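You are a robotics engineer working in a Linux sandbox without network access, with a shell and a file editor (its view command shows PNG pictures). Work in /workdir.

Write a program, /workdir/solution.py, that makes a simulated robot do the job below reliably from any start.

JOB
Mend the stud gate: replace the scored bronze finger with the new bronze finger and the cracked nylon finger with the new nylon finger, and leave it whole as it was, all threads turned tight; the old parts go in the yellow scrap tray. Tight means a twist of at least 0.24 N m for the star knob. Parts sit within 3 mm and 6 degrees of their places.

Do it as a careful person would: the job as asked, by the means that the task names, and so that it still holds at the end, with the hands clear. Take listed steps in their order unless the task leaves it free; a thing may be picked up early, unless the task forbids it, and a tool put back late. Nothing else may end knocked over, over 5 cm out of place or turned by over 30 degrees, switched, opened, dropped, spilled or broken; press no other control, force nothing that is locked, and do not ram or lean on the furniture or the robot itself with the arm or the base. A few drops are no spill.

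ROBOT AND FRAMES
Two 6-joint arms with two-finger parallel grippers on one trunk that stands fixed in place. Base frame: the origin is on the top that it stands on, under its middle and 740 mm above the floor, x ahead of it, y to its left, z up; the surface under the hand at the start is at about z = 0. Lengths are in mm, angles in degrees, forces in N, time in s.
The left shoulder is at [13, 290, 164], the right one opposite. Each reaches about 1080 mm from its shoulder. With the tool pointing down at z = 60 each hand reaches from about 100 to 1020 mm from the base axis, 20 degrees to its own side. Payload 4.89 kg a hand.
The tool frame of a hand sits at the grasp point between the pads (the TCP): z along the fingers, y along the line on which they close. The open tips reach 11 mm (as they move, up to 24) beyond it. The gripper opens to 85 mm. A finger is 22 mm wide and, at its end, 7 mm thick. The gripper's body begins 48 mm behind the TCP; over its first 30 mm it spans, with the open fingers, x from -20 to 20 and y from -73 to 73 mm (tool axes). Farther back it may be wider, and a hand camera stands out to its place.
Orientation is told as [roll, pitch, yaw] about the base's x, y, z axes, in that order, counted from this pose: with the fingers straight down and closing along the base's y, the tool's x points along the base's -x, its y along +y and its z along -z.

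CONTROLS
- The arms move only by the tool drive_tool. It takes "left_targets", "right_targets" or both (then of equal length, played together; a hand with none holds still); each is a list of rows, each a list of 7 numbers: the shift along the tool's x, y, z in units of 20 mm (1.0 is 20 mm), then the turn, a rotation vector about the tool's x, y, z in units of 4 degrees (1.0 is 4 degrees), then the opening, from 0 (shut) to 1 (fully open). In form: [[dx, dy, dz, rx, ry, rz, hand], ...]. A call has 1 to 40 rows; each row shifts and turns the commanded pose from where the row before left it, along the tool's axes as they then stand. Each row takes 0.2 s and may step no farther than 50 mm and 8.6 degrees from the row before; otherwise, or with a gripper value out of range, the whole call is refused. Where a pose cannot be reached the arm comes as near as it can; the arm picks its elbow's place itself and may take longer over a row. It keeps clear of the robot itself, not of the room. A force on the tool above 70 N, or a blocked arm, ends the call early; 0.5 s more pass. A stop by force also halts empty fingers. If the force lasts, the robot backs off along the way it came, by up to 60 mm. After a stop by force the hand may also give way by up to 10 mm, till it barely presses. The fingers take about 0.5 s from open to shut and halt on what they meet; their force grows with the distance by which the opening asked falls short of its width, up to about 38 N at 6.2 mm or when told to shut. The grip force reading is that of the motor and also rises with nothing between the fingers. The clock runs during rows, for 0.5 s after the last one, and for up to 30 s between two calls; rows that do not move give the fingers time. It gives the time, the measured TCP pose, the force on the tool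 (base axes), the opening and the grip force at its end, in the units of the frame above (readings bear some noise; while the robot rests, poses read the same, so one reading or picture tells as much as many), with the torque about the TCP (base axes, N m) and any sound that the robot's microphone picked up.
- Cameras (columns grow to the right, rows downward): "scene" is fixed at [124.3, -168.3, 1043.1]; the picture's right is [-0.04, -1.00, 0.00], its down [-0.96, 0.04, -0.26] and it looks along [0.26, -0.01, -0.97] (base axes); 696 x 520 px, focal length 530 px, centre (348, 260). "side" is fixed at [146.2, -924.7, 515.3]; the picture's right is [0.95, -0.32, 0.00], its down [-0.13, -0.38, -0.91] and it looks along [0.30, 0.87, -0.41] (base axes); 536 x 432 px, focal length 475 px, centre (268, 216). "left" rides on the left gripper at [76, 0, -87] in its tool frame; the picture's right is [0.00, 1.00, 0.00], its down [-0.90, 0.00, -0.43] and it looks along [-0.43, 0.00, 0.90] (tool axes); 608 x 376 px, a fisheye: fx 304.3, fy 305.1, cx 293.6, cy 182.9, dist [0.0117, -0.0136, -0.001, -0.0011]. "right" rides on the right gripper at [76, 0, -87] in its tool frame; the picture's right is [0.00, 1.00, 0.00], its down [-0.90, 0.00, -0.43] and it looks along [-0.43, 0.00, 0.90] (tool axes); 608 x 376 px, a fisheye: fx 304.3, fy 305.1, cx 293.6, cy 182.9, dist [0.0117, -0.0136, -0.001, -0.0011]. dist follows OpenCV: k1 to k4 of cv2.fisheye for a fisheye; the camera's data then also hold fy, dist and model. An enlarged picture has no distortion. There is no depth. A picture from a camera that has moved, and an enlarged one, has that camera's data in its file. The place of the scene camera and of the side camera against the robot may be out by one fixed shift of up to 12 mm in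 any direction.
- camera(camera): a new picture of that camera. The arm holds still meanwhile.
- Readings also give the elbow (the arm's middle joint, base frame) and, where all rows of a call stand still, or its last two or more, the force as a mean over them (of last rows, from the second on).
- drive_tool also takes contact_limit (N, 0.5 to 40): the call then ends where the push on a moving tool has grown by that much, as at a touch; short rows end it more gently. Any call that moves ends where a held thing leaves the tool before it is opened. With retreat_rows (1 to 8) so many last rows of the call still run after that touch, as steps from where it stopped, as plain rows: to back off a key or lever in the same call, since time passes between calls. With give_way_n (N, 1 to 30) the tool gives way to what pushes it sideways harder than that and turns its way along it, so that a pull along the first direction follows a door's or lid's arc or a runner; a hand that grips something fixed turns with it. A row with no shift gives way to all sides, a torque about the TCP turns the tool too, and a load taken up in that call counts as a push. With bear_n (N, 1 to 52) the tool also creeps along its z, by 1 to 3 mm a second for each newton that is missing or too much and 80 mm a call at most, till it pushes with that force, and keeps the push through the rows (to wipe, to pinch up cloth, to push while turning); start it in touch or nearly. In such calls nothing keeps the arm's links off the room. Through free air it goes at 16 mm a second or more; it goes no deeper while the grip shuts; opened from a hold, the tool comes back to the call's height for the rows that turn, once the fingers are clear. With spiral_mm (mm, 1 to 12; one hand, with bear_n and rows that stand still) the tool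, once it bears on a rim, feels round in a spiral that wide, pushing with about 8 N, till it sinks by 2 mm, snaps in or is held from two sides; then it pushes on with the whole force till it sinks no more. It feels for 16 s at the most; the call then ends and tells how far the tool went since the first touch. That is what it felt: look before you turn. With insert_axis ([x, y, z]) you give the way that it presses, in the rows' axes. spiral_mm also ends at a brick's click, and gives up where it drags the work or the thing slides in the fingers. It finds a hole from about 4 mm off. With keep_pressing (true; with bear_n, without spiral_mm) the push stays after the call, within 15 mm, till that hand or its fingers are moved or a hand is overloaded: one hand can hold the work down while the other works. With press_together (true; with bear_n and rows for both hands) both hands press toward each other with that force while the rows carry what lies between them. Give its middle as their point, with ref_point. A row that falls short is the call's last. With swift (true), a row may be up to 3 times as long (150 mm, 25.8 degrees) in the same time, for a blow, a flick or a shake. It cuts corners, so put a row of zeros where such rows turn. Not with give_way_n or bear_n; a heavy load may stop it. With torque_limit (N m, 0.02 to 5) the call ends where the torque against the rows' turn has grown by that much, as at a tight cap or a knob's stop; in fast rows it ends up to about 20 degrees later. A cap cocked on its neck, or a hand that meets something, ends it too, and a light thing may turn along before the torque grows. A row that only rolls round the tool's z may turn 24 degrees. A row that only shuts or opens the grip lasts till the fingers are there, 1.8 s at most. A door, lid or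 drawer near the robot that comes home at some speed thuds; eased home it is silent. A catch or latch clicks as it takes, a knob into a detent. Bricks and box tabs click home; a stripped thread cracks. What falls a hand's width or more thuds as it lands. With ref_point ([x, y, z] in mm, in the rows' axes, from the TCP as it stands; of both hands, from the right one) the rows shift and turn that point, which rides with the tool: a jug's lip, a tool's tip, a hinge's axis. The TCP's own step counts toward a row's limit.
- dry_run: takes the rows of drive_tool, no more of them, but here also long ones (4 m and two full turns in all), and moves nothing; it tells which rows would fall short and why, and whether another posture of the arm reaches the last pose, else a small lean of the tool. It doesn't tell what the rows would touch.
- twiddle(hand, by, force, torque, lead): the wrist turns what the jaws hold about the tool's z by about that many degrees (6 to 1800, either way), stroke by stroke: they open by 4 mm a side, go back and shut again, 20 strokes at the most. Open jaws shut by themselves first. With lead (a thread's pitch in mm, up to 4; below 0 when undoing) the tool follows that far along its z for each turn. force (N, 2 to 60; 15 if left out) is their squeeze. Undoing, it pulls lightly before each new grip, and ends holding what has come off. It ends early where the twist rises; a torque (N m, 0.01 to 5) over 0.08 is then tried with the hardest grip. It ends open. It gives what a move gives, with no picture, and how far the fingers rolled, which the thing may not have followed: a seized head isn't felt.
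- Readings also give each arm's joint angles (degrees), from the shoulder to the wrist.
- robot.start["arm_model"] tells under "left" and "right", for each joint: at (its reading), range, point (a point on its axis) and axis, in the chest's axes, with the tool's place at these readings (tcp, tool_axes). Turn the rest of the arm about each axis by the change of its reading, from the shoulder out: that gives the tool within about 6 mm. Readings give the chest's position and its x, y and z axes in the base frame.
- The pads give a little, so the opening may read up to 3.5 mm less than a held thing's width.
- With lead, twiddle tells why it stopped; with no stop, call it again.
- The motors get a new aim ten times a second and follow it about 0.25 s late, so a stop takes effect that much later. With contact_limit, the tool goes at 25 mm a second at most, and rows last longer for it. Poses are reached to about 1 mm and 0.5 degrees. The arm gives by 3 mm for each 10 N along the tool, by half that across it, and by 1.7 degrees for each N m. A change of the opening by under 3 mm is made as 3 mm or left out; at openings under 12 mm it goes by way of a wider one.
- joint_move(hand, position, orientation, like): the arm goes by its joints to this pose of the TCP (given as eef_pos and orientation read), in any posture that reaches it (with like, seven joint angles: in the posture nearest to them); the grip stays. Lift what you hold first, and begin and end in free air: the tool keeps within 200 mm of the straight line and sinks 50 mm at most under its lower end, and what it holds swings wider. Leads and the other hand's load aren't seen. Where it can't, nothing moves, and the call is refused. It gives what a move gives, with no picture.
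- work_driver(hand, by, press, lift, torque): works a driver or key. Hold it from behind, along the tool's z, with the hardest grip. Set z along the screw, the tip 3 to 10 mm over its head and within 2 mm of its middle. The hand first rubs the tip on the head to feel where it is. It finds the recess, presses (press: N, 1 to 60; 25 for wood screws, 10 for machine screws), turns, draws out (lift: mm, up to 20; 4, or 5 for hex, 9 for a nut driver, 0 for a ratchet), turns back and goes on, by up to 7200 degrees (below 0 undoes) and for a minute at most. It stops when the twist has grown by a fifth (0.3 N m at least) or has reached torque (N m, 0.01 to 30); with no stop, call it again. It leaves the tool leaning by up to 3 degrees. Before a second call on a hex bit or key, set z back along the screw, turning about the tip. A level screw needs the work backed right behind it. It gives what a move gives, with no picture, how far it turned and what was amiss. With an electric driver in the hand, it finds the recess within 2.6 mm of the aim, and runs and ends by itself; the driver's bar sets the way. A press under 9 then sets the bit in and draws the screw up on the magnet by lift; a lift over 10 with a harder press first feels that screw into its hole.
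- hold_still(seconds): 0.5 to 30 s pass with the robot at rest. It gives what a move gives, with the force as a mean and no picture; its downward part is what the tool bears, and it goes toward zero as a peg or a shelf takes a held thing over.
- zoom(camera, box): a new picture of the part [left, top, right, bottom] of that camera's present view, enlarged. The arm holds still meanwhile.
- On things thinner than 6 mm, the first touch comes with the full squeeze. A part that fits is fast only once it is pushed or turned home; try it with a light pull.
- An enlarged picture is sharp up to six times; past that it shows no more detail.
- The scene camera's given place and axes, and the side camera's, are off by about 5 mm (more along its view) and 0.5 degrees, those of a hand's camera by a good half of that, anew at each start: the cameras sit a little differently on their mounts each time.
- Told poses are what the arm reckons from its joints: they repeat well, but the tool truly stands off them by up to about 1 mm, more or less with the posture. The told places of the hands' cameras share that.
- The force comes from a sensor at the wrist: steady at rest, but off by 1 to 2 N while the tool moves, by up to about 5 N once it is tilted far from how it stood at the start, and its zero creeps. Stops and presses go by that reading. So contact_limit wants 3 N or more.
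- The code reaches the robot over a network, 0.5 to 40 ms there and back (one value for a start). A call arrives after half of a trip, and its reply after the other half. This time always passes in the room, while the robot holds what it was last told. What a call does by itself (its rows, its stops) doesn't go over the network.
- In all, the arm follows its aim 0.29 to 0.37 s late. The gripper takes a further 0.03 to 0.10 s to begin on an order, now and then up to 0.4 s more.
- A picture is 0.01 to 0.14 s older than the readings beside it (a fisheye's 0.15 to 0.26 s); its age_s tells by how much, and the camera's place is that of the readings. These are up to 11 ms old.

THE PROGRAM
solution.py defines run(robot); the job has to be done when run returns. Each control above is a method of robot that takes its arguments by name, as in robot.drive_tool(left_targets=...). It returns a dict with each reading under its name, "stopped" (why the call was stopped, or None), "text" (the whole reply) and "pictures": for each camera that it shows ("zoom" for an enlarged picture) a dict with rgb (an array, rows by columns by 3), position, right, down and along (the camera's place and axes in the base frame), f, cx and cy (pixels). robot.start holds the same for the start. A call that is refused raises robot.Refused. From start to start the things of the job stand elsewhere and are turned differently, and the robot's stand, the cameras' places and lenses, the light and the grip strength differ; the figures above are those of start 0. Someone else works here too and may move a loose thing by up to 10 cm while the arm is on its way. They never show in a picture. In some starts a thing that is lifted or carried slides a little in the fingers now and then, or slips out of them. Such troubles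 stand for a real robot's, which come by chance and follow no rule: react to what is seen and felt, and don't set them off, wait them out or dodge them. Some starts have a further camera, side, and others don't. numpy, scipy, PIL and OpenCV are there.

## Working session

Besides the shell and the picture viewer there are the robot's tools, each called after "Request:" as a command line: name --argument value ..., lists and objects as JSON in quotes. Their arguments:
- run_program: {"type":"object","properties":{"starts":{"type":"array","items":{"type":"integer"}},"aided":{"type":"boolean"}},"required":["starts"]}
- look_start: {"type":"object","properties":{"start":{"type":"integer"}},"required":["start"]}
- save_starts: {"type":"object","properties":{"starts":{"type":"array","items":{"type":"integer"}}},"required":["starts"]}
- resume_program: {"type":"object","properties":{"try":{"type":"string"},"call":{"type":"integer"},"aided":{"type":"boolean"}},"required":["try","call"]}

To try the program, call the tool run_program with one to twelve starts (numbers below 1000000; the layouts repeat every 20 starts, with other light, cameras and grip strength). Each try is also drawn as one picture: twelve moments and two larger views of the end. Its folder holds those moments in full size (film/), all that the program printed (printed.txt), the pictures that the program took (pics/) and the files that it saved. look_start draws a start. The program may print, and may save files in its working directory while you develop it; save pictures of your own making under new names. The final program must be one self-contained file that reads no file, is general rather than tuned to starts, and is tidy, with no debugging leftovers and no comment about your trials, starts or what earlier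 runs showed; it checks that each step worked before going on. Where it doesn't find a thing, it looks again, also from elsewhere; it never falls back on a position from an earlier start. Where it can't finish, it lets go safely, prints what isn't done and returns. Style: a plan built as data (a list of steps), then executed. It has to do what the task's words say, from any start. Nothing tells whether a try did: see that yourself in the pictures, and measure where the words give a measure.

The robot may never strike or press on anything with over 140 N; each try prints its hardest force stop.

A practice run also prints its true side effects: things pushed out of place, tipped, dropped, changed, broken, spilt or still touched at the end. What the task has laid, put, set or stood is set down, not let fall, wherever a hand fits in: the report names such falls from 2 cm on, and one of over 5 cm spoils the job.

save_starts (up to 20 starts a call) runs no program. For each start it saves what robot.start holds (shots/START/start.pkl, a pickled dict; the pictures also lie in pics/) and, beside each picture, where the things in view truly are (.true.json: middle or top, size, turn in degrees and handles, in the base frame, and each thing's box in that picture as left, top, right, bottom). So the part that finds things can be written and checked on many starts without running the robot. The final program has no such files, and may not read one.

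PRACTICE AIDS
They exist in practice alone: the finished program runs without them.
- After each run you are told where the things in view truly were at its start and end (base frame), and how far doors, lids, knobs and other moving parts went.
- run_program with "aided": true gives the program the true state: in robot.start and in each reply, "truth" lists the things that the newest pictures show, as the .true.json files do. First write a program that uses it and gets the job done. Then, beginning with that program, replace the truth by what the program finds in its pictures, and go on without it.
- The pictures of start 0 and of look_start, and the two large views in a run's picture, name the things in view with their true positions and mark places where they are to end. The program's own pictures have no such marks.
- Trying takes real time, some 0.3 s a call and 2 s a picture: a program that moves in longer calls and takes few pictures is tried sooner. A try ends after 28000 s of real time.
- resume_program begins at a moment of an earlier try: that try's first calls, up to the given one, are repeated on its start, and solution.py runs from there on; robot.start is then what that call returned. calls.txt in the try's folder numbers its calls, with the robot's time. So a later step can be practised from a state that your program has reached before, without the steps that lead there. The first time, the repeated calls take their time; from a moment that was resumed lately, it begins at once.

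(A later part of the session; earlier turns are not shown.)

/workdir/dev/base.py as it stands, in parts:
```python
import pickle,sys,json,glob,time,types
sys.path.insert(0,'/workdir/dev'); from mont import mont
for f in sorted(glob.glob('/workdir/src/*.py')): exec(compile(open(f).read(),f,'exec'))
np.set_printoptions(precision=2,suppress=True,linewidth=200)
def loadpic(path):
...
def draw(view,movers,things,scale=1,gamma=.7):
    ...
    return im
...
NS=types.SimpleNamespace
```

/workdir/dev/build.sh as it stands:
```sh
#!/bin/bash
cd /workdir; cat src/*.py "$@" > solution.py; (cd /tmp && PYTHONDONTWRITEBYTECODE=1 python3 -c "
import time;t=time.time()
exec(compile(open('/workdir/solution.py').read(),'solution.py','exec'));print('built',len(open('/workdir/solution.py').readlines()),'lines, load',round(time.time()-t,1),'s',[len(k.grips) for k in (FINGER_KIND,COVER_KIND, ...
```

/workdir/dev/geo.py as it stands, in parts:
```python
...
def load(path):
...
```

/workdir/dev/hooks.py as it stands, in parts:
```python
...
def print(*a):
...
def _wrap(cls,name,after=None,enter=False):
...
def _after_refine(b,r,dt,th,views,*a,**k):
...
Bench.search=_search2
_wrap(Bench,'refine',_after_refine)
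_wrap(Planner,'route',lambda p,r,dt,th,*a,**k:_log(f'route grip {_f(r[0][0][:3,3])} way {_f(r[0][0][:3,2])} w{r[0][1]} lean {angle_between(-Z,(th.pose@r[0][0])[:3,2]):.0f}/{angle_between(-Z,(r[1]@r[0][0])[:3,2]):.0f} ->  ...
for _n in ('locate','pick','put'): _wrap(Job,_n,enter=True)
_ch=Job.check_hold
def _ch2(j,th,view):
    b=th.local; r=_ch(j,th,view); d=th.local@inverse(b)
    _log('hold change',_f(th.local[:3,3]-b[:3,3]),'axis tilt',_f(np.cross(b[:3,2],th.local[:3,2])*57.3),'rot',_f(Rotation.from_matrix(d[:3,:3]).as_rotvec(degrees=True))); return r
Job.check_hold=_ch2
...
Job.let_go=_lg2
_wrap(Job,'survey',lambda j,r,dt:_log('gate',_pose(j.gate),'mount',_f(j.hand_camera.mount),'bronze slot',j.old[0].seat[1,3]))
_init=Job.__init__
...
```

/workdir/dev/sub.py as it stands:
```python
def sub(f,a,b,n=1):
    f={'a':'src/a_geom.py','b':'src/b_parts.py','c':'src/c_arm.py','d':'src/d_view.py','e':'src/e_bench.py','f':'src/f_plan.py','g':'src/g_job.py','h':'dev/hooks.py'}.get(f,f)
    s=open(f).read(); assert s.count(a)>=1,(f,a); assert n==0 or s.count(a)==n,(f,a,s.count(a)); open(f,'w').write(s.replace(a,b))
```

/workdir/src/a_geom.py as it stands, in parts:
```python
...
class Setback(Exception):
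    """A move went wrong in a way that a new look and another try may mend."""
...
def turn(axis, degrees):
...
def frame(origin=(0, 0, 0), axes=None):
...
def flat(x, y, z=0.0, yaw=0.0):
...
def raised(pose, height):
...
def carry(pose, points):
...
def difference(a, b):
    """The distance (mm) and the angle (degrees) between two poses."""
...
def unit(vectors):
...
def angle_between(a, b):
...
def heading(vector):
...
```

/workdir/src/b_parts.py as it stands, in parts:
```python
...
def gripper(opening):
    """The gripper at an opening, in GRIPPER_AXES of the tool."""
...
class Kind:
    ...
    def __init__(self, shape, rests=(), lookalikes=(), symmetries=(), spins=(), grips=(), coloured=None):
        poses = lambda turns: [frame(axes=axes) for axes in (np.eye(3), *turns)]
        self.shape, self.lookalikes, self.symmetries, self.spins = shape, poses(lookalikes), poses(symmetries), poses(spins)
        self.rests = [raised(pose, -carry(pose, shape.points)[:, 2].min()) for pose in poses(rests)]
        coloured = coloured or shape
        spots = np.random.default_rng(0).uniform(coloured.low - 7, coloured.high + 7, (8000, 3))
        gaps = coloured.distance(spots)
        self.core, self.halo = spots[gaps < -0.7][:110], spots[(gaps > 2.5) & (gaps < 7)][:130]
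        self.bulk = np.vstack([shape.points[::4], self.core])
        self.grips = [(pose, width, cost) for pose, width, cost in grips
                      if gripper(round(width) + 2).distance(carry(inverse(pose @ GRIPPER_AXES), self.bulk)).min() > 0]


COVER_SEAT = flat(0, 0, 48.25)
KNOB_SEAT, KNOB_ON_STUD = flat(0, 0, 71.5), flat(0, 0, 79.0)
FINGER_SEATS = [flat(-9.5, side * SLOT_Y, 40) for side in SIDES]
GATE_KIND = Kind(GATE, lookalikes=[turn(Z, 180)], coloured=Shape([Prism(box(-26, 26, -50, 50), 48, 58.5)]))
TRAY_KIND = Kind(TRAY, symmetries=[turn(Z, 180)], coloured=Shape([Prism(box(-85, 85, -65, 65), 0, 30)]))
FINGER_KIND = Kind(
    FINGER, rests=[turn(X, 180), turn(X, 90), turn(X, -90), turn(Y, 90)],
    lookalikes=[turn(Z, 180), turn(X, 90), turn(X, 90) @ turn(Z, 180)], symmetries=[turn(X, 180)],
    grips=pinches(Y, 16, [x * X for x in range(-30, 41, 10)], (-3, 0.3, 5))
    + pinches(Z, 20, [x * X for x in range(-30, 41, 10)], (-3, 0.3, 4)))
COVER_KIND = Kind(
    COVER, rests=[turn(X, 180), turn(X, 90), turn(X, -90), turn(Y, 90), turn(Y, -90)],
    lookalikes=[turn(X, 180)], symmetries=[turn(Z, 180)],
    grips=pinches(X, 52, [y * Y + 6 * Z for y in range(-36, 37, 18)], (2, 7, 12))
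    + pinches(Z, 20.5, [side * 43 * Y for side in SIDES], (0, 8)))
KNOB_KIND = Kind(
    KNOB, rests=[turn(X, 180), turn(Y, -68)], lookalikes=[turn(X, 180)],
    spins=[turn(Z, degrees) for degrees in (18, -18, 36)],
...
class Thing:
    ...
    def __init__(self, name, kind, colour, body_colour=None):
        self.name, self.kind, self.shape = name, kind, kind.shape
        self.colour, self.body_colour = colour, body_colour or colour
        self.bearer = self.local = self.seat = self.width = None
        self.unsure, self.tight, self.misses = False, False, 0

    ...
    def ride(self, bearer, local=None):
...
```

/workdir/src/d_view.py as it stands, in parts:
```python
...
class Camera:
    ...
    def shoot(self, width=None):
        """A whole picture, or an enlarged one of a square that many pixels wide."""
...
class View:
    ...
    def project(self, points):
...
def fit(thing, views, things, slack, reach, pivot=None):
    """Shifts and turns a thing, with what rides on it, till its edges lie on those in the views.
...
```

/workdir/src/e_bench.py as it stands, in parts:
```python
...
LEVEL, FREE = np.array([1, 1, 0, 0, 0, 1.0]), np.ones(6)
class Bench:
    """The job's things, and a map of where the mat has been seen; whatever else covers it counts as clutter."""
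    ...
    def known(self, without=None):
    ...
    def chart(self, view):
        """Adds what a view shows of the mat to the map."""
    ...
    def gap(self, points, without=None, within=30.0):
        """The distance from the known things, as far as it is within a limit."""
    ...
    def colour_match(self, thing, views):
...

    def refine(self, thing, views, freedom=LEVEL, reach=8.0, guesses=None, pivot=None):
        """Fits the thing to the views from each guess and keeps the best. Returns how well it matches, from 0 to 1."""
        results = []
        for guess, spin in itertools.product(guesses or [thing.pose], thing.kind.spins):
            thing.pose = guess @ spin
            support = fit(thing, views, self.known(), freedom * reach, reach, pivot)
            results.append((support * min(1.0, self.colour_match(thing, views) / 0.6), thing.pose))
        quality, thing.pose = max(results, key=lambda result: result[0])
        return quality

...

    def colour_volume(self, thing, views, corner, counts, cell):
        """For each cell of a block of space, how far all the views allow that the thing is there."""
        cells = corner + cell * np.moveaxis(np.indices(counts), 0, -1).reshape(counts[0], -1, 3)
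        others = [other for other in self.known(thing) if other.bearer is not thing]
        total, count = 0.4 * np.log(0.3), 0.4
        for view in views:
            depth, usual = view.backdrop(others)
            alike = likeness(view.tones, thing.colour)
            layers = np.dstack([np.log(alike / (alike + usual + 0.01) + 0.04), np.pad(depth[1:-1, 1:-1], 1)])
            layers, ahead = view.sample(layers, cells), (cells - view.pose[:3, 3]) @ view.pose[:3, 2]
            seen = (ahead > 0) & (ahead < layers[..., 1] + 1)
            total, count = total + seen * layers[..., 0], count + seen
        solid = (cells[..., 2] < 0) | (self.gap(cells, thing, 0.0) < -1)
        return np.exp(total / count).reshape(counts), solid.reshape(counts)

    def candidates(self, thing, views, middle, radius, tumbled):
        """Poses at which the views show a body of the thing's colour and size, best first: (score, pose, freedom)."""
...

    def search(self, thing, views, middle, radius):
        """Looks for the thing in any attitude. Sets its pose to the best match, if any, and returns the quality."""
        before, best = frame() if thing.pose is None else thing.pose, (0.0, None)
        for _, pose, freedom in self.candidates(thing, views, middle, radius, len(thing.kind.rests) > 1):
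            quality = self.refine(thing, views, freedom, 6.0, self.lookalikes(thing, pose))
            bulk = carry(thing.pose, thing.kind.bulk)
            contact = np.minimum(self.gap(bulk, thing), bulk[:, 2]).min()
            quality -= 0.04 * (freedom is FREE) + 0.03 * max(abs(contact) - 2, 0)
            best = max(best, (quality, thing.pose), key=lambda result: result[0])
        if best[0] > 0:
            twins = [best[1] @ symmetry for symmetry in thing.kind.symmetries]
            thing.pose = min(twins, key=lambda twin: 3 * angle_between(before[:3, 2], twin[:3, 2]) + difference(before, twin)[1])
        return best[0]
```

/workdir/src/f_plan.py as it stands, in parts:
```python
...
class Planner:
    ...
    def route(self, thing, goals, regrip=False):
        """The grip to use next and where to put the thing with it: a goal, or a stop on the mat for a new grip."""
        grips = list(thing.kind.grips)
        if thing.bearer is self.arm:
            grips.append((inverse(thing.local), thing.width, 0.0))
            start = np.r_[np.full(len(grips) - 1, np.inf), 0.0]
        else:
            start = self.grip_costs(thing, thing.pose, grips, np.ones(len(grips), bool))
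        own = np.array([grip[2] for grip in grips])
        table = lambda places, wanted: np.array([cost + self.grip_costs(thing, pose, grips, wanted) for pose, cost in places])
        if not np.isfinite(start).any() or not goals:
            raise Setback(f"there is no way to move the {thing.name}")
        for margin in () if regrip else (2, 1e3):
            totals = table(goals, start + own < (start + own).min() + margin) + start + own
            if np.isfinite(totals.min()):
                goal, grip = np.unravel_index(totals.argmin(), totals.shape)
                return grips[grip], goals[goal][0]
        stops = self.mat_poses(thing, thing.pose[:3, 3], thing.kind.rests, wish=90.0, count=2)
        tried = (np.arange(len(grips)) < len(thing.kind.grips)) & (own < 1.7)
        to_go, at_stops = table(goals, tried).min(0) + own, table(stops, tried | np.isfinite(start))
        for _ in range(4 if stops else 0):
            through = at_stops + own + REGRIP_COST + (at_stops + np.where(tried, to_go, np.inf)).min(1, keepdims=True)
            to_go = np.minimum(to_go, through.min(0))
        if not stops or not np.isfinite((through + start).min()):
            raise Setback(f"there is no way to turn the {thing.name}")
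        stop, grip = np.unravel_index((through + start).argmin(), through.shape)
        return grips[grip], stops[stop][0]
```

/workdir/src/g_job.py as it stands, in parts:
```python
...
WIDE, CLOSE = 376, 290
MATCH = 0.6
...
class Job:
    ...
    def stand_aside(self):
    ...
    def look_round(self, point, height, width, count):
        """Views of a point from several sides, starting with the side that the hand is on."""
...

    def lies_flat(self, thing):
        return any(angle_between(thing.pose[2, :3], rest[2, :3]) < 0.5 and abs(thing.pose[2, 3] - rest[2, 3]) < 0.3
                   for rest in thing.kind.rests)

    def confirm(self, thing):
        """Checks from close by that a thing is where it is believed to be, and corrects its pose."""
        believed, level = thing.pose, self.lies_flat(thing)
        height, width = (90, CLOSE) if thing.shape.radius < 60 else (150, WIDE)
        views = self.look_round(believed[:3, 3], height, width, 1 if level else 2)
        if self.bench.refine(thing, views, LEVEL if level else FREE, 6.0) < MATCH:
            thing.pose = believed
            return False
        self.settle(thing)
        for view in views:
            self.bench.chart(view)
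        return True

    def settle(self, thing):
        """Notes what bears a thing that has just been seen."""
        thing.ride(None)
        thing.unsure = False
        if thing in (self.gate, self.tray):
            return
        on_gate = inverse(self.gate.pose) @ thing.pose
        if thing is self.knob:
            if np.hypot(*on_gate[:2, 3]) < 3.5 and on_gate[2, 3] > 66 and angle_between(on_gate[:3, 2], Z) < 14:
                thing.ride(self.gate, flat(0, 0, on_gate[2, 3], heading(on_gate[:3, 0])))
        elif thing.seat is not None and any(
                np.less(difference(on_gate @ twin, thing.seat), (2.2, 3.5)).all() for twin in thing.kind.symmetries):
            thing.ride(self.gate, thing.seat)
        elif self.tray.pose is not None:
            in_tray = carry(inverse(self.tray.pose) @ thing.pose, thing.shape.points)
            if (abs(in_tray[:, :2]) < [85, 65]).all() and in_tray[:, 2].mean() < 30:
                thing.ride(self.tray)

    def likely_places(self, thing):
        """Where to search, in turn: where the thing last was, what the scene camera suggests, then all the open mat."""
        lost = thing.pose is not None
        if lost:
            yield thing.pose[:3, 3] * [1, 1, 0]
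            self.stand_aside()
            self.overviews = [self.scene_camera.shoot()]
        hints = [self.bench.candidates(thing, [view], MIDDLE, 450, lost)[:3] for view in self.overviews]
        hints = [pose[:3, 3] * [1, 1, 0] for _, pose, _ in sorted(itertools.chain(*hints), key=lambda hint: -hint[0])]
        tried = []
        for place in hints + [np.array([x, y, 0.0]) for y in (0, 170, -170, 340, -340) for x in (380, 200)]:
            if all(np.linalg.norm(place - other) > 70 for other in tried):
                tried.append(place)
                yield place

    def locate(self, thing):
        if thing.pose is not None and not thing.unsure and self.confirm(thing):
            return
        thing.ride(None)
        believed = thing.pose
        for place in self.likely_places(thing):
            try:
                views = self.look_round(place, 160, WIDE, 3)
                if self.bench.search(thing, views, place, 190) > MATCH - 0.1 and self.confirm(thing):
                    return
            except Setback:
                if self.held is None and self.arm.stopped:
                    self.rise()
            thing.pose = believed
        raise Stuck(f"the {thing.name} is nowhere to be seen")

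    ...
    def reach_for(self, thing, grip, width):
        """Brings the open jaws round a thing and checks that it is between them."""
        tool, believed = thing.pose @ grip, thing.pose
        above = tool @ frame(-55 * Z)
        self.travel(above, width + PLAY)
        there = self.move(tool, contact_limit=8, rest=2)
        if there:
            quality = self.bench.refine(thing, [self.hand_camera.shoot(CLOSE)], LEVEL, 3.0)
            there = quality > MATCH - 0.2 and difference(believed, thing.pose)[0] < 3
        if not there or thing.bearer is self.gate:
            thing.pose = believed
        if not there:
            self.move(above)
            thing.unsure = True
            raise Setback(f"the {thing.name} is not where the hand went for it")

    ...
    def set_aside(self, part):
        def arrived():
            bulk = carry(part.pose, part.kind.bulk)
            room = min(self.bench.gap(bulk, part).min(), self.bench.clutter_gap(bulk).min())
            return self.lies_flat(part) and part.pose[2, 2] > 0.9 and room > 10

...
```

View /tmp/m.jpg

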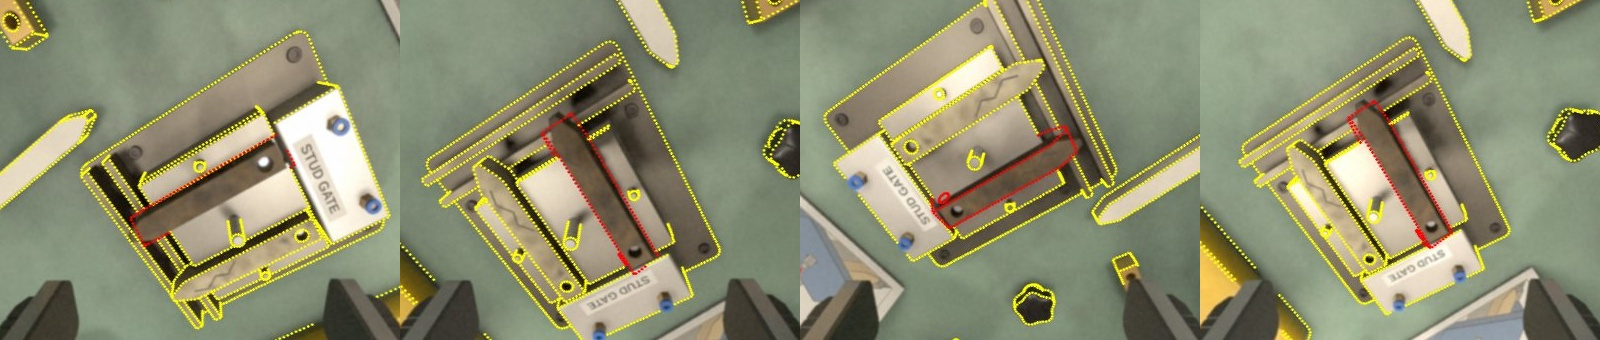

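```bash
cd /workdir && python3 - <<'EOF'
exec(open('dev/sub.py').read())
s=open('src/e_bench.py').read()
a=s.index('    def refine'); b=s.index('    def colour_volume')
s=s[:a]+'''    def refine(self, thing, views, freedom=LEVEL, reach=8.0, pivot=None):
        """Fits the thing to the views. Returns how well it matches, from 0 to 1."""
        results = []
        for guess in [thing.pose @ spin for spin in thing.kind.spins]:
            thing.pose = guess
            support = fit(thing, views, self.known(), freedom * reach, reach, pivot)
            results.append((support * min(1.0, self.colour_match(thing, views) / 0.6), thing.pose))
        quality, thing.pose = max(results, key=lambda result: result[0])
        return quality

    def weigh(self, thing, views, guesses):
        """Fits the thing from each guess and keeps the best match; one that hovers or sinks into something counts less."""
        results = []
        for guess in guesses:
            thing.pose, level = guess, thing.kind.lies_flat(guess)
            quality = self.refine(thing, views, LEVEL if level else FREE, 6.0)
            bulk = carry(thing.pose, thing.kind.bulk)
            contact = np.minimum(self.gap(bulk, thing), bulk[:, 2]).min() if thing.loose else 0.0
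            results.append((quality - 0.04 * (not level) - 0.04 * max(abs(contact) - 2, 0), thing.pose))
        quality, pose = max(results, key=lambda result: result[0])
        twins = [pose @ symmetry for symmetry in thing.kind.symmetries]
        before = guesses[0]
        thing.pose = min(twins, key=lambda twin: 3 * angle_between(before[:3, 2], twin[:3, 2]) + difference(before, twin)[1])
        return quality

'''+s[b:]
a=s.index('    def search')
s=s[:a]+'''    def search(self, thing, views, middle, radius):
        """Looks for the thing in any attitude. Sets its pose to the best match and returns the quality."""
        guesses = [flat(*middle) @ thing.kind.rests[0] if thing.pose is None else thing.pose]
        for _, pose, _ in self.candidates(thing, views, middle, radius, thing.loose):
            guesses += thing.kind.variants(pose)
        return self.weigh(thing, views, guesses)
'''
open('src/e_bench.py','w').write(s)
sub('b','''.min() > 0]

''','''.min() > 0]

    def foot(self, pose):
        return carry(pose, self.shape.points)[:, 2].min()

    def lies_flat(self, pose):
        return any(angle_between(pose[2, :3], rest[2, :3]) < 0.3 and abs(pose[2, 3] - rest[2, 3]) < 0.2 for rest in self.rests)

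    def variants(self, pose):
        """The pose, its lookalikes, and each of them turned into the nearest attitude of rest."""
        poses, foot = [], self.foot(pose)
        for other in [pose @ lookalike for lookalike in self.lookalikes]:
            up = max((other[:3, :3] @ rest[2, :3] for rest in self.rests), key=lambda up: up[2])
            level = frame(other[:3, 3], turn(unit(np.cross(up, Z)), angle_between(up, Z)) @ other[:3, :3])
            poses.append(raised(other, foot - self.foot(other)))
            if not self.lies_flat(poses[-1]):
                poses.append(raised(level, foot * (foot > 3) - self.foot(level)))
        return poses

''')
sub('b','''        self.bearer = self.local''','''        self.loose = len(kind.rests) > 1
        self.bearer = self.local''')
s=open('src/g_job.py').read()
a=s.index('    def lies_flat'); b=s.index('        self.settle(thing)')
s=s[:a]+'''    def confirm(self, thing):
        """Checks from close by that a thing is where it is believed to be, and corrects its pose."""
        believed = thing.pose
        guesses = thing.kind.variants(believed) if thing.unsure else [believed]
        height, width = (90, CLOSE) if thing.loose else (150, WIDE)
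        views = self.look_round(believed[:3, 3], height, width, 1 + (thing.unsure or not thing.kind.lies_flat(believed)))
        if self.bench.weigh(thing, views, guesses) < MATCH:
            thing.pose = believed
            return False
'''+s[b:]
open('src/g_job.py','w').write(s)
sub('g','self.lies_flat(part)','part.kind.lies_flat(part.pose)')
sub('g','''        if thing in (self.gate, self.tray):
''','''        if not thing.loose:
''')
sub('g','''        believed = thing.pose
        for place in self.likely_places''','''        believed, thing.unsure = thing.pose, True
        for place in self.likely_places''')
sub('f','''            raise Setback(f"there is no way to move the {thing.name}")''','''            thing.unsure = True
            raise Setback(f"there is no way to move the {thing.name}")''')
s=open('dev/hooks.py').read()
s=s.replace("_wrap(Bench,'refine',_after_refine)","""_wrap(Bench,'refine',_after_refine)
_weigh=Bench.weigh
def _weigh2(b,th,views,g):
    if _S.get('searching'): return _weigh(b,th,views,g)
    _S['searching']=True; t0=_time.process_time(); r=_weigh(b,th,views,g); _S['searching']=False
    _after_refine(b,r,_time.process_time()-t0,th,views); return r
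Bench.weigh=_weigh2""")
open('dev/hooks.py','w').write(s)
EOF
cat >> dev/base.py <<'EOF'
def loadsearch(path):
    d=pickle.load(open(path,'rb'))
    st=pickle.load(open('/workdir/shots/0/start.pkl','rb')); job=Job(NS(start=st))
    by={t.name:t for t in job.bench.things}
    for n,(p,b) in d['things'].items(): by[n].bearer=None; by[n].local=p
    for n,(p,b) in d['things'].items():
        if b in by: by[n].ride(by[b])
    views=[]
    for x in d['views']:
        v=View.__new__(View); v.__dict__.update(x); v.rgb=np.float32(v.rgb); v.tones=np.float32(v.tones)
        v.jaws=[(gripper(o),p,-1.0) for o,p in x['jaws']]; v.camera=job.hand_camera; job.hand_camera.mount=x['mount']; job.hand_camera.calibrated=True; views.append(v)
    return job,by[d['name']],views,d
EOF
cat > dev/research.py <<'EOF'
exec(open('/workdir/dev/base.py').read())
ims=[]
for f in sys.argv[1:]:
    for seed in range(2):
        job,th,views,d=loadsearch(f); job.bench.random=np.random.default_rng(seed); t=time.time()
        q=job.bench.search(th,views,d['middle'],d['radius']); tr=d['truth'] or {}
        print(f[5:],th.name,f'{q:.2f}',th.pose[:3,3],round(heading(th.pose[:3,0])),th.pose[2,:3],'true',tr.get('centre'),tr.get('yaw',0)+90,tr.get('tilt'),f'{time.time()-t:.1f}s')
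    for v in views[:3]:
        u=v.project(th.pose[:3,3]).astype(int).clip(100,508); ims.append(draw(v,[th],job.bench.known(),2)[2*u[1]-200:2*u[1]+200,2*u[0]-200:2*u[0]+200])
n=3 if len(ims)<=6 else 6
while len(ims)%n: ims.append(ims[0]*0)
im=np.vstack([np.hstack(ims[i:i+n]) for i in range(0,len(ims),n)]); cv2.imwrite('/tmp/m.jpg',cv2.resize(im,None,fx=.7,fy=.7,interpolation=cv2.INTER_AREA))
EOF
dev/build.sh dev/hooks.py; python3 dev/research.py runs/016_start21/search1*.pkl
```

```text
0 built 1311 lines, load 1.6 s [2196, 704, 1536] 129
016_start21/search107.pkl scored bronze finger 0.92 [ 321.15 -153.96   39.5 ] 0 [-0.    0.01  1.  ] true [321.0, -154.0, 40.0] 0.0 0 4.5s
016_start21/search107.pkl scored bronze finger 0.92 [ 321.13 -154.     39.5 ] 0 [-0.    0.01  1.  ] true [321.0, -154.0, 40.0] 0.0 0 4.2s
016_start21/search120.pkl scored bronze finger 0.90 [ 321.12 -153.92   39.79] 0 [-0.    0.01  1.  ] true [321.0, -154.0, 40.0] 0.0 0 4.5s
016_start21/search120.pkl scored bronze finger 0.90 [ 321.12 -153.92   39.78] 0 [-0.    0.01  1.  ] true [321.0, -154.0, 40.0] 0.0 0 4.7s
016_start21/search133.pkl scored bronze finger 0.90 [ 321.2  -154.03   39.71] 0 [-0.    0.01  1.  ] true [321.0, -154.0, 40.0] 0.0 0 4.2s
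016_start21/search133.pkl scored bronze finger 0.90 [ 321.2  -154.     39.72] 0 [-0.    0.01  1.  ] true [321.0, -154.0, 40.0] 0.0 0 4.3s
```

```bash
cd /workdir && python3 - <<'EOF'
exec(open('dev/sub.py').read())
sub('g','''        for view in views:
            self.bench.chart(view)
        for thing in (self.tray''','''        self.stand_aside()
        for view in views + [self.hand_camera.shoot(WIDE)]:
            self.bench.chart(view)
        for thing in (self.tray''')
sub('h',"'bronze slot',j.old[0].seat[1,3]))","'bronze slot',j.old[0].seat[1,3],'walls',j.bench.walls) or cv2.imwrite('map.png',(j.bench.room>0).astype(np.uint8)[::-1,::-1]*255))")
EOF
dev/build.sh dev/hooks.py
cat > dev/sumry.py <<'EOF'
import sys,re,glob
for d in sys.argv[1:]:
    L=open(d+'/log.txt').read().splitlines()
    q={}
    for l in L:
        m=re.search(r'(refine|search) (.*?) (x\d|at .*?) q=(-?[\d.]+)',l)
        if m: q.setdefault(m.group(2).replace(' finger','').split()[-1]+('S' if m.group(1)=='search' else ''),[]).append(float(m.group(4)))
    print(d[5:],L[-1].strip()[:30],'|',' '.join(f'{k}:{min(v):.2f}/{len(v)}' for k,v in q.items()),'|',*[l[l.index('walls'):] for l in L if 'walls' in l])
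    for l in L:
        if 'REACH' in l or 'blocked' in l or 'Traceback' in l or 'left the tool' in l: print('   ',l.strip()[:200])
        m=re.search(r'hold change \[(.*?)\] axis tilt \[(.*?)\]',l)
        if m and (max(abs(float(x)) for x in m.group(1).split())>1.8 or max(abs(float(x)) for x in m.group(2).split())>2): print('   ',l.strip()[:110])
        m=re.search(r'refine.*TRUE d\[(.*?)\]',l)
        if m and max(abs(float(x)) for x in m.group(1).split())>2.6: print('   ',l.strip()[:170])
EOF
```

```text
0 built 1312 lines, load 1.4 s [2196, 704, 1536] 129
```

Request:
run_program --starts '[21,29,32,33,37,38]' --aided true

```text
start 21: the program ran to its end; ended at 736 s after 212 calls; force stops 0; side effects: none; picture: runs/020_start21/film.png
truly, at the start (base frame, mm): new bronze finger middle [281.0, 23.0, 10.0], turned 177.0 degrees; new nylon finger middle [229.0, -86.0, 10.0], turned 96.0 degrees; gate cover middle [330.0, -180.0, 48.0], turned -90.0 degrees; star knob middle [330.0, -180.0, 72.0], turned -90.0 degrees; scored bronze finger middle [321.0, -154.0, 40.0], turned -90.0 degrees; cracked nylon finger middle [321.0, -206.0, 40.0], turned -90.0 degrees; gate scrap top [345.0, -385.0, 4.0], turned -90.0 degrees; orange valve middle [385.0, -585.0, 24.0], turned -89.0 degrees; stud gate leaflet middle [588.0, -296.0, 133.0], turned -82.0 degrees; red valve middle [385.0, -643.0, 24.0], turned -87.0 degrees; tape measure middle [470.0, 243.0, 33.0], turned -85.0 degrees; yellow scrap tray middle [345.0, -385.0, 15.0], turned -90.0 degrees; white valve middle [263.0, -585.0, 24.0], turned -95.0 degrees; yellow valve middle [385.0, -701.0, 24.0], turned -85.0 degrees; green valve middle [263.0, -643.0, 24.0], turned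 -93.0 degrees; blue valve middle [263.0, -701.0, 24.0], turned -91.0 degrees
truly, at the end (base frame, mm): new bronze finger middle [320.0, -154.0, 40.0], turned -90.0 degrees; new nylon finger middle [320.0, -206.0, 40.0], turned -90.0 degrees; gate cover middle [330.0, -180.0, 48.0], turned -90.0 degrees; star knob middle [330.0, -180.0, 72.0], turned -101.0 degrees; scored bronze finger middle [345.0, -356.0, 14.0], turned -90.0 degrees; cracked nylon finger middle [345.0, -415.0, 14.0], turned -90.0 degrees; gate scrap top [345.0, -385.0, 4.0], turned -90.0 degrees; tape measure middle [470.0, 243.0, 33.0], turned -85.0 degrees

start 29: the program ran to its end; ended at 706 s after 212 calls; force stops 0; side effects: none; picture: runs/020_start29/film.png
truly, at the start (base frame, mm): new bronze finger middle [267.0, 200.0, 10.0], turned 128.0 degrees; new nylon finger middle [349.0, 58.0, 10.0], turned -133.0 degrees; gate cover middle [330.0, -80.0, 48.0], turned -90.0 degrees; star knob middle [330.0, -80.0, 72.0], turned -90.0 degrees; scored bronze finger middle [320.0, -54.0, 40.0], turned -90.0 degrees; cracked nylon finger middle [320.0, -106.0, 40.0], turned -90.0 degrees; gate scrap top [345.0, -285.0, 4.0], turned -90.0 degrees; stud gate leaflet middle [599.0, -129.0, 133.0], turned -99.0 degrees; tape measure middle [470.0, 343.0, 33.0], turned -85.0 degrees; orange valve middle [385.0, -485.0, 24.0], turned -89.0 degrees; red valve middle [385.0, -543.0, 24.0], turned -87.0 degrees; yellow valve middle [385.0, -601.0, 24.0], turned -85.0 degrees; yellow scrap tray middle [345.0, -285.0, 15.0], turned -90.0 degrees; white valve middle [263.0, -485.0, 24.0], turned -95.0 degrees; green valve middle [263.0, -543.0, 24.0], turned -93.0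 degrees
truly, at the end (base frame, mm): new bronze finger middle [320.0, -54.0, 40.0], turned -90.0 degrees; new nylon finger middle [321.0, -106.0, 40.0], turned -90.0 degrees; gate cover middle [330.0, -80.0, 48.0], turned -90.0 degrees; star knob middle [330.0, -80.0, 72.0], turned 45.0 degrees; scored bronze finger middle [345.0, -255.0, 14.0], turned -90.0 degrees; cracked nylon finger middle [344.0, -315.0, 14.0], turned -90.0 degrees; gate scrap top [345.0, -285.0, 4.0], turned -90.0 degrees; tape measure middle [470.0, 343.0, 33.0], turned -85.0 degrees

start 32: the program ran to its end; ended at 752 s after 231 calls; force stops 0; side effects: none; picture: runs/020_start32/film.png
truly, at the start (base frame, mm): new bronze finger middle [362.0, 2.0, 10.0], turned -161.0 degrees; new nylon finger middle [154.0, -111.0, 10.0], turned -24.0 degrees; gate cover middle [280.0, -130.0, 48.0], turned -90.0 degrees; star knob middle [280.0, -130.0, 72.0], turned -90.0 degrees; scored bronze finger middle [271.0, -104.0, 40.0], turned -90.0 degrees; cracked nylon finger middle [271.0, -156.0, 40.0], turned -90.0 degrees; gate scrap top [295.0, -335.0, 4.0], turned -90.0 degrees; stud gate leaflet middle [546.0, -201.0, 133.0], turned -87.0 degrees; orange valve middle [335.0, -535.0, 24.0], turned -89.0 degrees; red valve middle [335.0, -593.0, 24.0], turned -87.0 degrees; yellow valve middle [335.0, -651.0, 24.0], turned -85.0 degrees; yellow scrap tray middle [295.0, -335.0, 15.0], turned -90.0 degrees; white valve middle [213.0, -535.0, 24.0], turned -95.0 degrees; green valve middle [213.0, -593.0, 24.0], turned -93.0 degrees; blue valve middle [213.0, -651.0, 24.0], turned -91.0 degrees
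truly, at the end (base frame, mm): new bronze finger middle [270.0, -104.0, 40.0], turned -90.0 degrees; new nylon finger middle [270.0, -156.0, 40.0], turned -90.0 degrees; gate cover middle [280.0, -130.0, 48.0], turned -90.0 degrees; star knob middle [280.0, -130.0, 72.0], turned -98.0 degrees; scored bronze finger middle [296.0, -365.0, 14.0], turned 90.0 degrees; cracked nylon finger middle [295.0, -305.0, 14.0], turned -90.0 degrees; gate scrap top [295.0, -335.0, 4.0], turned -90.0 degrees; tape measure middle [420.0, 293.0, 33.0], turned -85.0 degrees
356 Trying again: the gate cover slipped out of the hand.
426 Trying again: the scored bronze finger met something above its place.

start 33: the program ran to its end; ended at 737 s after 225 calls; force stops 0; side effects: none; picture: runs/020_start33/film.png
truly, at the start (base frame, mm): new bronze finger middle [367.0, 256.0, 10.0], turned -140.0 degrees; new nylon finger middle [176.0, 14.0, 10.0], turned -113.0 degrees; gate cover middle [330.0, -80.0, 48.0], turned -90.0 degrees; star knob middle [330.0, -80.0, 72.0], turned -90.0 degrees; scored bronze finger middle [321.0, -54.0, 40.0], turned -90.0 degrees; cracked nylon finger middle [321.0, -106.0, 40.0], turned -90.0 degrees; gate scrap top [345.0, -285.0, 4.0], turned -90.0 degrees; stud gate leaflet middle [612.0, 58.0, 133.0], turned -109.0 degrees; tape measure middle [469.0, 343.0, 33.0], turned -85.0 degrees; yellow scrap tray middle [345.0, -285.0, 15.0], turned -90.0 degrees; orange valve middle [385.0, -485.0, 24.0], turned -89.0 degrees; red valve middle [385.0, -543.0, 24.0], turned -87.0 degrees
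truly, at the end (base frame, mm): new bronze finger middle [320.0, -54.0, 40.0], turned -90.0 degrees; new nylon finger middle [320.0, -106.0, 40.0], turned -90.0 degrees; gate cover middle [330.0, -80.0, 48.0], turned -90.0 degrees; star knob middle [330.0, -80.0, 72.0], turned -103.0 degrees; scored bronze finger middle [345.0, -255.0, 14.0], turned -90.0 degrees; cracked nylon finger middle [345.0, -315.0, 14.0], turned -90.0 degrees; gate scrap top [345.0, -285.0, 4.0], turned -90.0 degrees; tape measure middle [469.0, 343.0, 33.0], turned -85.0 degrees; stud gate leaflet middle [612.0, 58.0, 133.0], turned -109.0 degrees
414 Trying again: the new bronze finger has slid too far in the jaws.

start 37: the program ran to its end; ended at 818 s after 269 calls; force stops 0; side effects: none; picture: runs/020_start37/film.png
truly, at the start (base frame, mm): new bronze finger middle [392.0, -86.0, 10.0], turned 88.0 degrees; new nylon finger middle [279.0, -47.0, 10.0], turned -85.0 degrees; gate cover middle [330.0, -180.0, 48.0], turned -90.0 degrees; star knob middle [330.0, -180.0, 72.0], turned -90.0 degrees; scored bronze finger middle [321.0, -154.0, 40.0], turned -90.0 degrees; cracked nylon finger middle [321.0, -206.0, 40.0], turned -90.0 degrees; gate scrap top [345.0, -385.0, 4.0], turned -90.0 degrees; orange valve middle [385.0, -585.0, 24.0], turned -89.0 degrees; stud gate leaflet middle [614.0, -72.0, 133.0], turned -106.0 degrees; red valve middle [385.0, -643.0, 24.0], turned -87.0 degrees; white valve middle [263.0, -585.0, 24.0], turned -95.0 degrees; yellow valve middle [385.0, -701.0, 24.0], turned -85.0 degrees; green valve middle [263.0, -643.0, 24.0], turned -93.0 degrees; yellow scrap tray middle [345.0, -385.0, 15.0], turned -90.0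 degrees; blue valve middle [263.0, -701.0, 24.0], turned -91.0 degrees; tape measure middle [470.0, 243.0, 33.0], turned -85.0 degrees
truly, at the end (base frame, mm): new bronze finger middle [321.0, -154.0, 40.0], turned -90.0 degrees; new nylon finger middle [321.0, -206.0, 40.0], turned -90.0 degrees; gate cover middle [330.0, -180.0, 48.0], turned -90.0 degrees; star knob middle [330.0, -180.0, 72.0], turned -101.0 degrees; scored bronze finger middle [345.0, -356.0, 14.0], turned -91.0 degrees; cracked nylon finger middle [345.0, -415.0, 14.0], turned -90.0 degrees; gate scrap top [345.0, -385.0, 4.0], turned -90.0 degrees; tape measure middle [470.0, 243.0, 33.0], turned -85.0 degrees
423 Trying again: the new bronze finger met something above its place.
428 Trying again: the new bronze finger met something above its place.
462 Trying again: the new bronze finger has slid too far in the jaws.
582 Trying again: the gate cover slipped out of the hand.

start 38: the program ran to its end; ended at 510 s after 184 calls; force stops 0; side effects: none; picture: runs/020_start38/film.png
truly, at the start (base frame, mm): new bronze finger middle [344.0, 113.0, 10.0], turned -57.0 degrees; new nylon finger middle [177.0, -4.0, 10.0], turned 22.0 degrees; gate cover middle [330.0, -80.0, 48.0], turned -90.0 degrees; star knob middle [330.0, -80.0, 72.0], turned -90.0 degrees; scored bronze finger middle [321.0, -54.0, 40.0], turned -90.0 degrees; cracked nylon finger middle [321.0, -106.0, 40.0], turned -90.0 degrees; gate scrap top [345.0, -285.0, 4.0], turned -90.0 degrees; stud gate leaflet middle [593.0, -125.0, 133.0], turned -104.0 degrees; orange valve middle [385.0, -485.0, 24.0], turned -89.0 degrees; tape measure middle [469.0, 343.0, 33.0], turned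 -85.0 degrees; red valve middle [385.0, -543.0, 24.0], turned -87.0 degrees; yellow scrap tray middle [345.0, -285.0, 15.0], turned -90.0 degrees; yellow valve middle [385.0, -601.0, 24.0], turned -85.0 degrees; white valve middle [263.0, -485.0, 24.0], turned -95.0 degrees
truly, at the end (base frame, mm): new bronze finger middle [321.0, -54.0, 40.0], turned -90.0 degrees; new nylon finger middle [321.0, -106.0, 40.0], turned -90.0 degrees; gate cover middle [330.0, -80.0, 48.0], turned -90.0 degrees; star knob middle [170.0, -139.0, 13.0], turned -65.0 degrees; scored bronze finger middle [346.0, -315.0, 14.0], turned 90.0 degrees; cracked nylon finger middle [346.0, -256.0, 14.0], turned -90.0 degrees; gate scrap top [345.0, -285.0, 4.0], turned -90.0 degrees; tape measure middle [469.0, 343.0, 33.0], turned -85.0 degrees
311 Trying again: the star knob has slid too far in the jaws.
373 Trying again: the scored bronze finger met something above its place.
491 Trying again: the gate cover has slid too far in the jaws.
491 Trying again: there is no way to turn the gate cover.
491 Trying again: there is no way to turn the gate cover.
491 Trying again: there is no way to turn the gate cover.
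491 Trying again: there is no way to turn the gate cover.
491 Trying again: there is no way to turn the gate cover.
491 Trying again: there is no way to turn the gate cover.
491 Trying again: there is no way to turn the gate cover.
491 Trying again: there is no way to turn the gate cover.
491 Stopped: the gate cover could not be brought to its place. Not done: put the cover back; screw the star knob on tight; take the hand clear
```

```bash
cd /workdir; python3 dev/sumry.py runs/020_*
```

```text
020_start21 735.5 #212  cpu 32.831091431 | gateS:0.90/1 gate:0.90/1 trayS:0.92/1 tray:0.88/3 bronzeS:0.77/1 bronze:0.90/9 nylonS:0.89/1 nylon:0.88/9 knob:0.68/10 cover:0.71/8 | walls [780. 525.]
    537.6 #191    hold change [2.4 -0.3 -2.0] axis tilt [0.1 0.1 -0.0] rot [0.1 0.1 -0.1]
020_start29 706.3 #212  cpu 33.204878914 | gateS:0.88/1 gate:0.90/1 trayS:1.00/1 tray:0.89/3 bronzeS:0.78/1 bronze:0.91/9 nylonS:0.92/1 nylon:0.86/9 knob:0.69/10 cover:0.76/8 | walls [780. 630.]
020_start32 752.0 #231  cpu 40.936111579 | gateS:0.88/1 gate:0.89/1 trayS:1.00/1 tray:0.87/4 bronzeS:0.96/1 bronze:0.72/10 nylonS:0.97/1 nylon:0.89/9 knob:0.63/10 cover:0.72/10 coverS:0.74/1 | walls [735. 580.]
    351.1 #82    drive_tool {'contact_limit': 20} -> stopped in row 2 (left hand): the held thing left the tool; the comman [280.1, -130.5, 111.6] op 14.8 F [0.2, 0.0, -0.5] T [0.01, 0.05, 0.01]
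    423.2 #118    refine scored bronze finger x1 q=0.72 col=0.89 [295.0 -306.8 35.2] yaw 0.4 up [4.6 -0.5 57.1] TRUE d[-0.0 -0.8 3.2] yaw 0 tilt 0 0.0s
    423.2 #118    hold change [0.2 -0.5 -3.2] axis tilt [0.3 -4.5 -0.0] rot [0.4 -4.5 -0.1]
    432.5 #123    hold change [0.2 1.4 3.0] axis tilt [-0.9 1.8 -0.1] rot [-0.9 1.8 -0.2]
    577.0 #210    hold change [-0.3 -0.2 -0.0] axis tilt [0.1 2.5 -0.0] rot [0.1 2.5 0.0]
020_start33 737.2 #225  cpu 36.50828262 | gateS:0.91/1 gate:0.88/1 trayS:1.00/1 tray:0.72/3 bronzeS:0.99/1 bronze:0.90/13 nylonS:0.86/1 nylon:0.88/9 knob:0.65/10 cover:0.67/8 | walls [805. 625.]
    324.4 #68    hold change [-1.2 0.1 1.7] axis tilt [-0.1 -3.2 0.0] rot [-0.1 -3.2 -0.0]
020_start37 818.3 #269  cpu 46.510496134 | gateS:0.89/1 gate:0.89/1 trayS:0.87/1 tray:0.82/3 bronzeS:0.88/1 bronze:0.85/18 nylonS:0.86/1 nylon:0.90/9 knob:0.56/10 cover:0.74/10 coverS:0.83/1 | walls [780. 525.]
    332.9 #71    hold change [1.7 -0.4 3.1] axis tilt [0.2 2.9 -0.0] rot [0.2 2.9 0.0]
    418.9 #122    hold change [-0.6 -0.3 4.1] axis tilt [0.2 -3.8 0.0] rot [0.2 -3.8 0.2]
    424.0 #127    refine new bronze finger x1 q=0.93 col=0.83 [321.3 -154.1 74.1] yaw -0.3 up [-0.3 -0.1 57.3] TRUE d[-0.7 -0.1 -2.9] yaw 0 tilt 1 0.0s
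    462.4 #145    refine new bronze finger x1 q=0.85 col=0.87 [320.3 -153.8 74.4] yaw -0.3 up [0.8 0.1 57.3] TRUE d[0.3 0.2 3.4] yaw 0 tilt 2 0.0s
    471.7 #147    hold change [0.1 -0.1 3.2] axis tilt [0.0 3.1 -0.0] rot [0.0 3.1 0.3]
    577.3 #212    drive_tool {} -> stopped in row 6 (left hand): the held thing left the tool; the comman [332.9, -30.3, 59.0] op 0.0 F [0.5, -0.1, -0.4] T [0.03, 0.09, 0.01]
    642.8 #248    hold change [-1.0 -0.3 0.2] axis tilt [0.2 -2.2 0.0] rot [0.2 -2.2 -0.0]
020_start38 510.1 #184  cpu 40.155981209 | gateS:0.89/1 gate:0.89/1 trayS:1.00/1 tray:0.78/4 bronzeS:0.82/1 bronze:0.72/10 nylonS:0.98/1 nylon:0.88/9 knob:0.69/5 cover:0.67/7 | walls [780. 625.]
    370.1 #105    refine scored bronze finger x1 q=0.72 col=0.91 [350.4 -257.8 32.7] yaw -0.4 up [5.9 -0.0 57.0] TRUE d[4.4 -1.8 1.7] yaw 0 tilt 1 0.0s
    370.1 #105    hold change [-3.0 -0.4 -1.7] axis tilt [-0.1 -5.9 0.0] rot [-0.1 -5.9 0.2]
    379.4 #110    hold change [4.5 1.1 2.2] axis tilt [-0.6 4.9 -0.1] rot [-0.5 4.9 -0.5]
    464.8 #163    hold change [2.4 0.8 0.2] axis tilt [-0.4 -0.0 -0.0] rot [-0.4 -0.0 0.1]
    491.1 #180    refine gate cover x1 q=0.74 col=0.94 [332.0 -80.2 93.5] yaw -0.3 up [0.0 -0.6 57.3] TRUE d[1.0 -0.2 4.5] yaw 0 tilt 0 0.0s
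    491.1 #180    hold change [1.0 0.2 -4.8] axis tilt [-0.1 -0.6 0.0] rot [-0.1 -0.6 0.2]
```

```bash
cd /workdir && python3 -c "
import cv2,numpy as np,glob
fs=['020_start38/ov105','020_start38/ov180','020_start32/ov118','020_start37/ov127','020_start37/ov145','020_start37/ov122']
ims=[cv2.imread('runs/'+f+'_refine.jpg')[100:608,60:548] for f in fs]
cv2.imwrite('/tmp/m.jpg',np.vstack([np.hstack(ims[:3]),np.hstack(ims[3:])]))"; sed -n '/#11[5-9] /,/#15[3-9] /p' runs/020_start37/log.txt | cut -c1-175 | head -50
```

```text
 404.2 #115    refine new bronze finger x1 q=0.99 col=0.94 [392.9 -85.8 10.0] yaw 178.2 up [-0.0 -0.0 57.3] TRUE d[0.9 0.2 -0.0] yaw 178 tilt 0 0.0s
 404.2 #115  route grip [-10.0 -0.0 27.2] way [0.0 0.0 -1.0] w16 lean 0/0 -> [321.1 -153.8 40.0] yaw -0 up [-0.0 0.0 1.0] 0.1s
 404.2 #115  pick new bronze finger
 410.2 #118    refine new bronze finger x1 q=0.96 col=0.90 [392.7 -85.4 10.0] yaw 178.2 up [-0.0 -0.0 57.3] TRUE d[0.7 0.6 -0.0] yaw 178 tilt 0 0.0s
 411.7 #119  route grip [-10.7 0.0 27.5] way [0.0 0.0 -1.0] w16 lean 0/0 -> [321.1 -153.8 40.0] yaw -0 up [-0.0 0.0 1.0] 0.0s
 411.7 #119  put new bronze finger stud gate
 418.9 #122    refine new bronze finger x1 q=0.97 col=0.79 [320.4 -153.5 70.1] yaw -0.3 up [-3.7 0.0 57.2] TRUE d[-0.6 0.5 -1.9] yaw 0 tilt 3 0.0s
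 418.9 #122    hold change [-0.6 -0.3 4.1] axis tilt [0.2 -3.8 0.0] rot [0.2 -3.8 0.2]
 418.9 #122    bearer [330.1 -180.0 0.0] yaw -0.1 up [-0.0 0.0 57.3]
 421.9 #124    drive_tool {'contact_limit': 7} -> stopped in row 1 (left hand): the force on the tool changed by as much [308.0, -154.3, 76.7] op 16.1 F [-0.2, -0.4, -2.8] T [
 422.8 #125  >>> Trying again: the new bronze finger met something above its place.
 422.8 #125  route grip [-12.3 -0.2 30.8] way [0.1 -0.0 -1.0] w16 lean 4/4 -> [320.6 -154.0 40.0] yaw -0 up [-0.0 0.0 1.0] 0.0s
 422.8 #125  put new bronze finger stud gate
 424.0 #127    refine new bronze finger x1 q=0.93 col=0.83 [321.3 -154.1 74.1] yaw -0.3 up [-0.3 -0.1 57.3] TRUE d[-0.7 -0.1 -2.9] yaw 0 tilt 1 0.0s
 424.0 #127    hold change [0.6 0.1 0.1] axis tilt [-0.1 -0.2 -0.0] rot [-0.1 -0.2 0.0]
 424.0 #127    bearer [330.5 -180.1 0.0] yaw -0.1 up [0.0 0.0 57.3]
 427.1 #129    drive_tool {'contact_limit': 7} -> stopped in row 2 (left hand): the force on the tool changed by as much [307.5, -154.2, 76.0] op 16.1 F [-0.3, -0.6, -2.9] T [
 428.0 #130  >>> Trying again: the new bronze finger met something above its place.
 428.0 #130  route grip [-13.0 -0.1 30.9] way [0.1 -0.0 -1.0] w16 lean 4/4 -> [650.0 310.0 10.0] yaw 30 up [0.0 0.0 1.0] 2.6s
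 428.0 #130  put new bronze finger
 437.2 #132    refine new bronze finger x1 q=0.94 col=0.70 [651.5 308.9 27.3] yaw 29.8 up [-1.6 -0.1 57.3] TRUE d[0.5 -0.1 -0.7] yaw 30 tilt 1 0.0s
 437.2 #132    hold change [0.1 0.5 0.2] axis tilt [-0.3 -1.7 -0.0] rot [-0.3 -1.7 0.0]
 439.8 #134    let go at [638.2 302.7 39.9] F [-1.0 0.1 2.5] op 16.1
 442.6 #136  locate new bronze finger
 444.7 #138    refine new bronze finger x1 q=0.95 col=0.83 [650.8 309.6 10.0] yaw 29.8 up [0.0 0.0 57.3] TRUE d[0.8 -0.4 -0.0] yaw 30 tilt 0 0.0s
 444.7 #138  route grip [-10.0 -0.0 23.9] way [0.0 0.0 -1.0] w16 lean 0/0 -> [321.0 -154.1 40.0] yaw -0 up [0.0 0.0 1.0] 0.0s
 444.7 #138  pick new bronze finger
 452.9 #141    refine new bronze finger x1 q=1.00 col=0.79 [650.4 309.8 10.0] yaw 29.8 up [0.0 0.0 57.3] TRUE d[0.4 -0.2 -0.0] yaw 30 tilt 0 0.0s
 454.4 #142  route grip [-9.7 0.0 23.7] way [0.0 0.0 -1.0] w16 lean 0/0 -> [321.0 -154.1 40.0] yaw -0 up [0.0 0.0 1.0] 0.0s
 454.4 #142  put new bronze finger stud gate
 462.4 #145    refine new bronze finger x1 q=0.85 col=0.87 [320.3 -153.8 74.4] yaw -0.3 up [0.8 0.1 57.3] TRUE d[0.3 0.2 3.4] yaw 0 tilt 2 0.0s
 462.4 #145    hold change [-0.0 0.1 -1.4] axis tilt [-0.1 -0.9 0.0] rot [-0.1 -0.9 -0.0]
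 462.4 #145    bearer [330.4 -180.1 0.0] yaw -0.2 up [-0.0 0.0 57.3]
 462.4 #145  >>> Trying again: the new bronze finger has slid too far in the jaws.
 462.4 #145  route grip [-9.3 -0.1 22.4] way [-0.0 -0.0 -1.0] w16 lean 0/1 -> [650.0 310.0 10.0] yaw 0 up [0.0 0.0 1.0] 2.4s
 462.4 #145  put new bronze finger
 471.7 #147    refine new bronze finger x1 q=0.98 col=0.80 [649.4 311.2 24.5] yaw -0.1 up [-2.7 -0.1 57.2] TRUE d[0.4 0.2 0.5] yaw 0 tilt 3 0.0s
 471.7 #147    hold change [0.1 -0.1 3.2] axis tilt [0.0 3.1 -0.0] rot [0.0 3.1 0.3]
 474.4 #149    drive_tool {'contact_limit': 7} -> stopped in row 2 (left hand): the force on the tool changed by as much [639.5, 310.3, 35.3] op 16.1 F [-0.3, -0.3, -2.1] T [0
 474.4 #149    let go at [639.5 310.3 35.3] F [-0.3 -0.3 -2.1] op 16.1
 476.8 #151  locate new bronze finger
 478.8 #153    refine new bronze finger x1 q=0.98 col=0.92 [650.2 310.3 10.0] yaw -0.1 up [-0.0 0.0 57.3] TRUE d[1.2 -0.7 -0.0] yaw 0 tilt 0 0.0s
```

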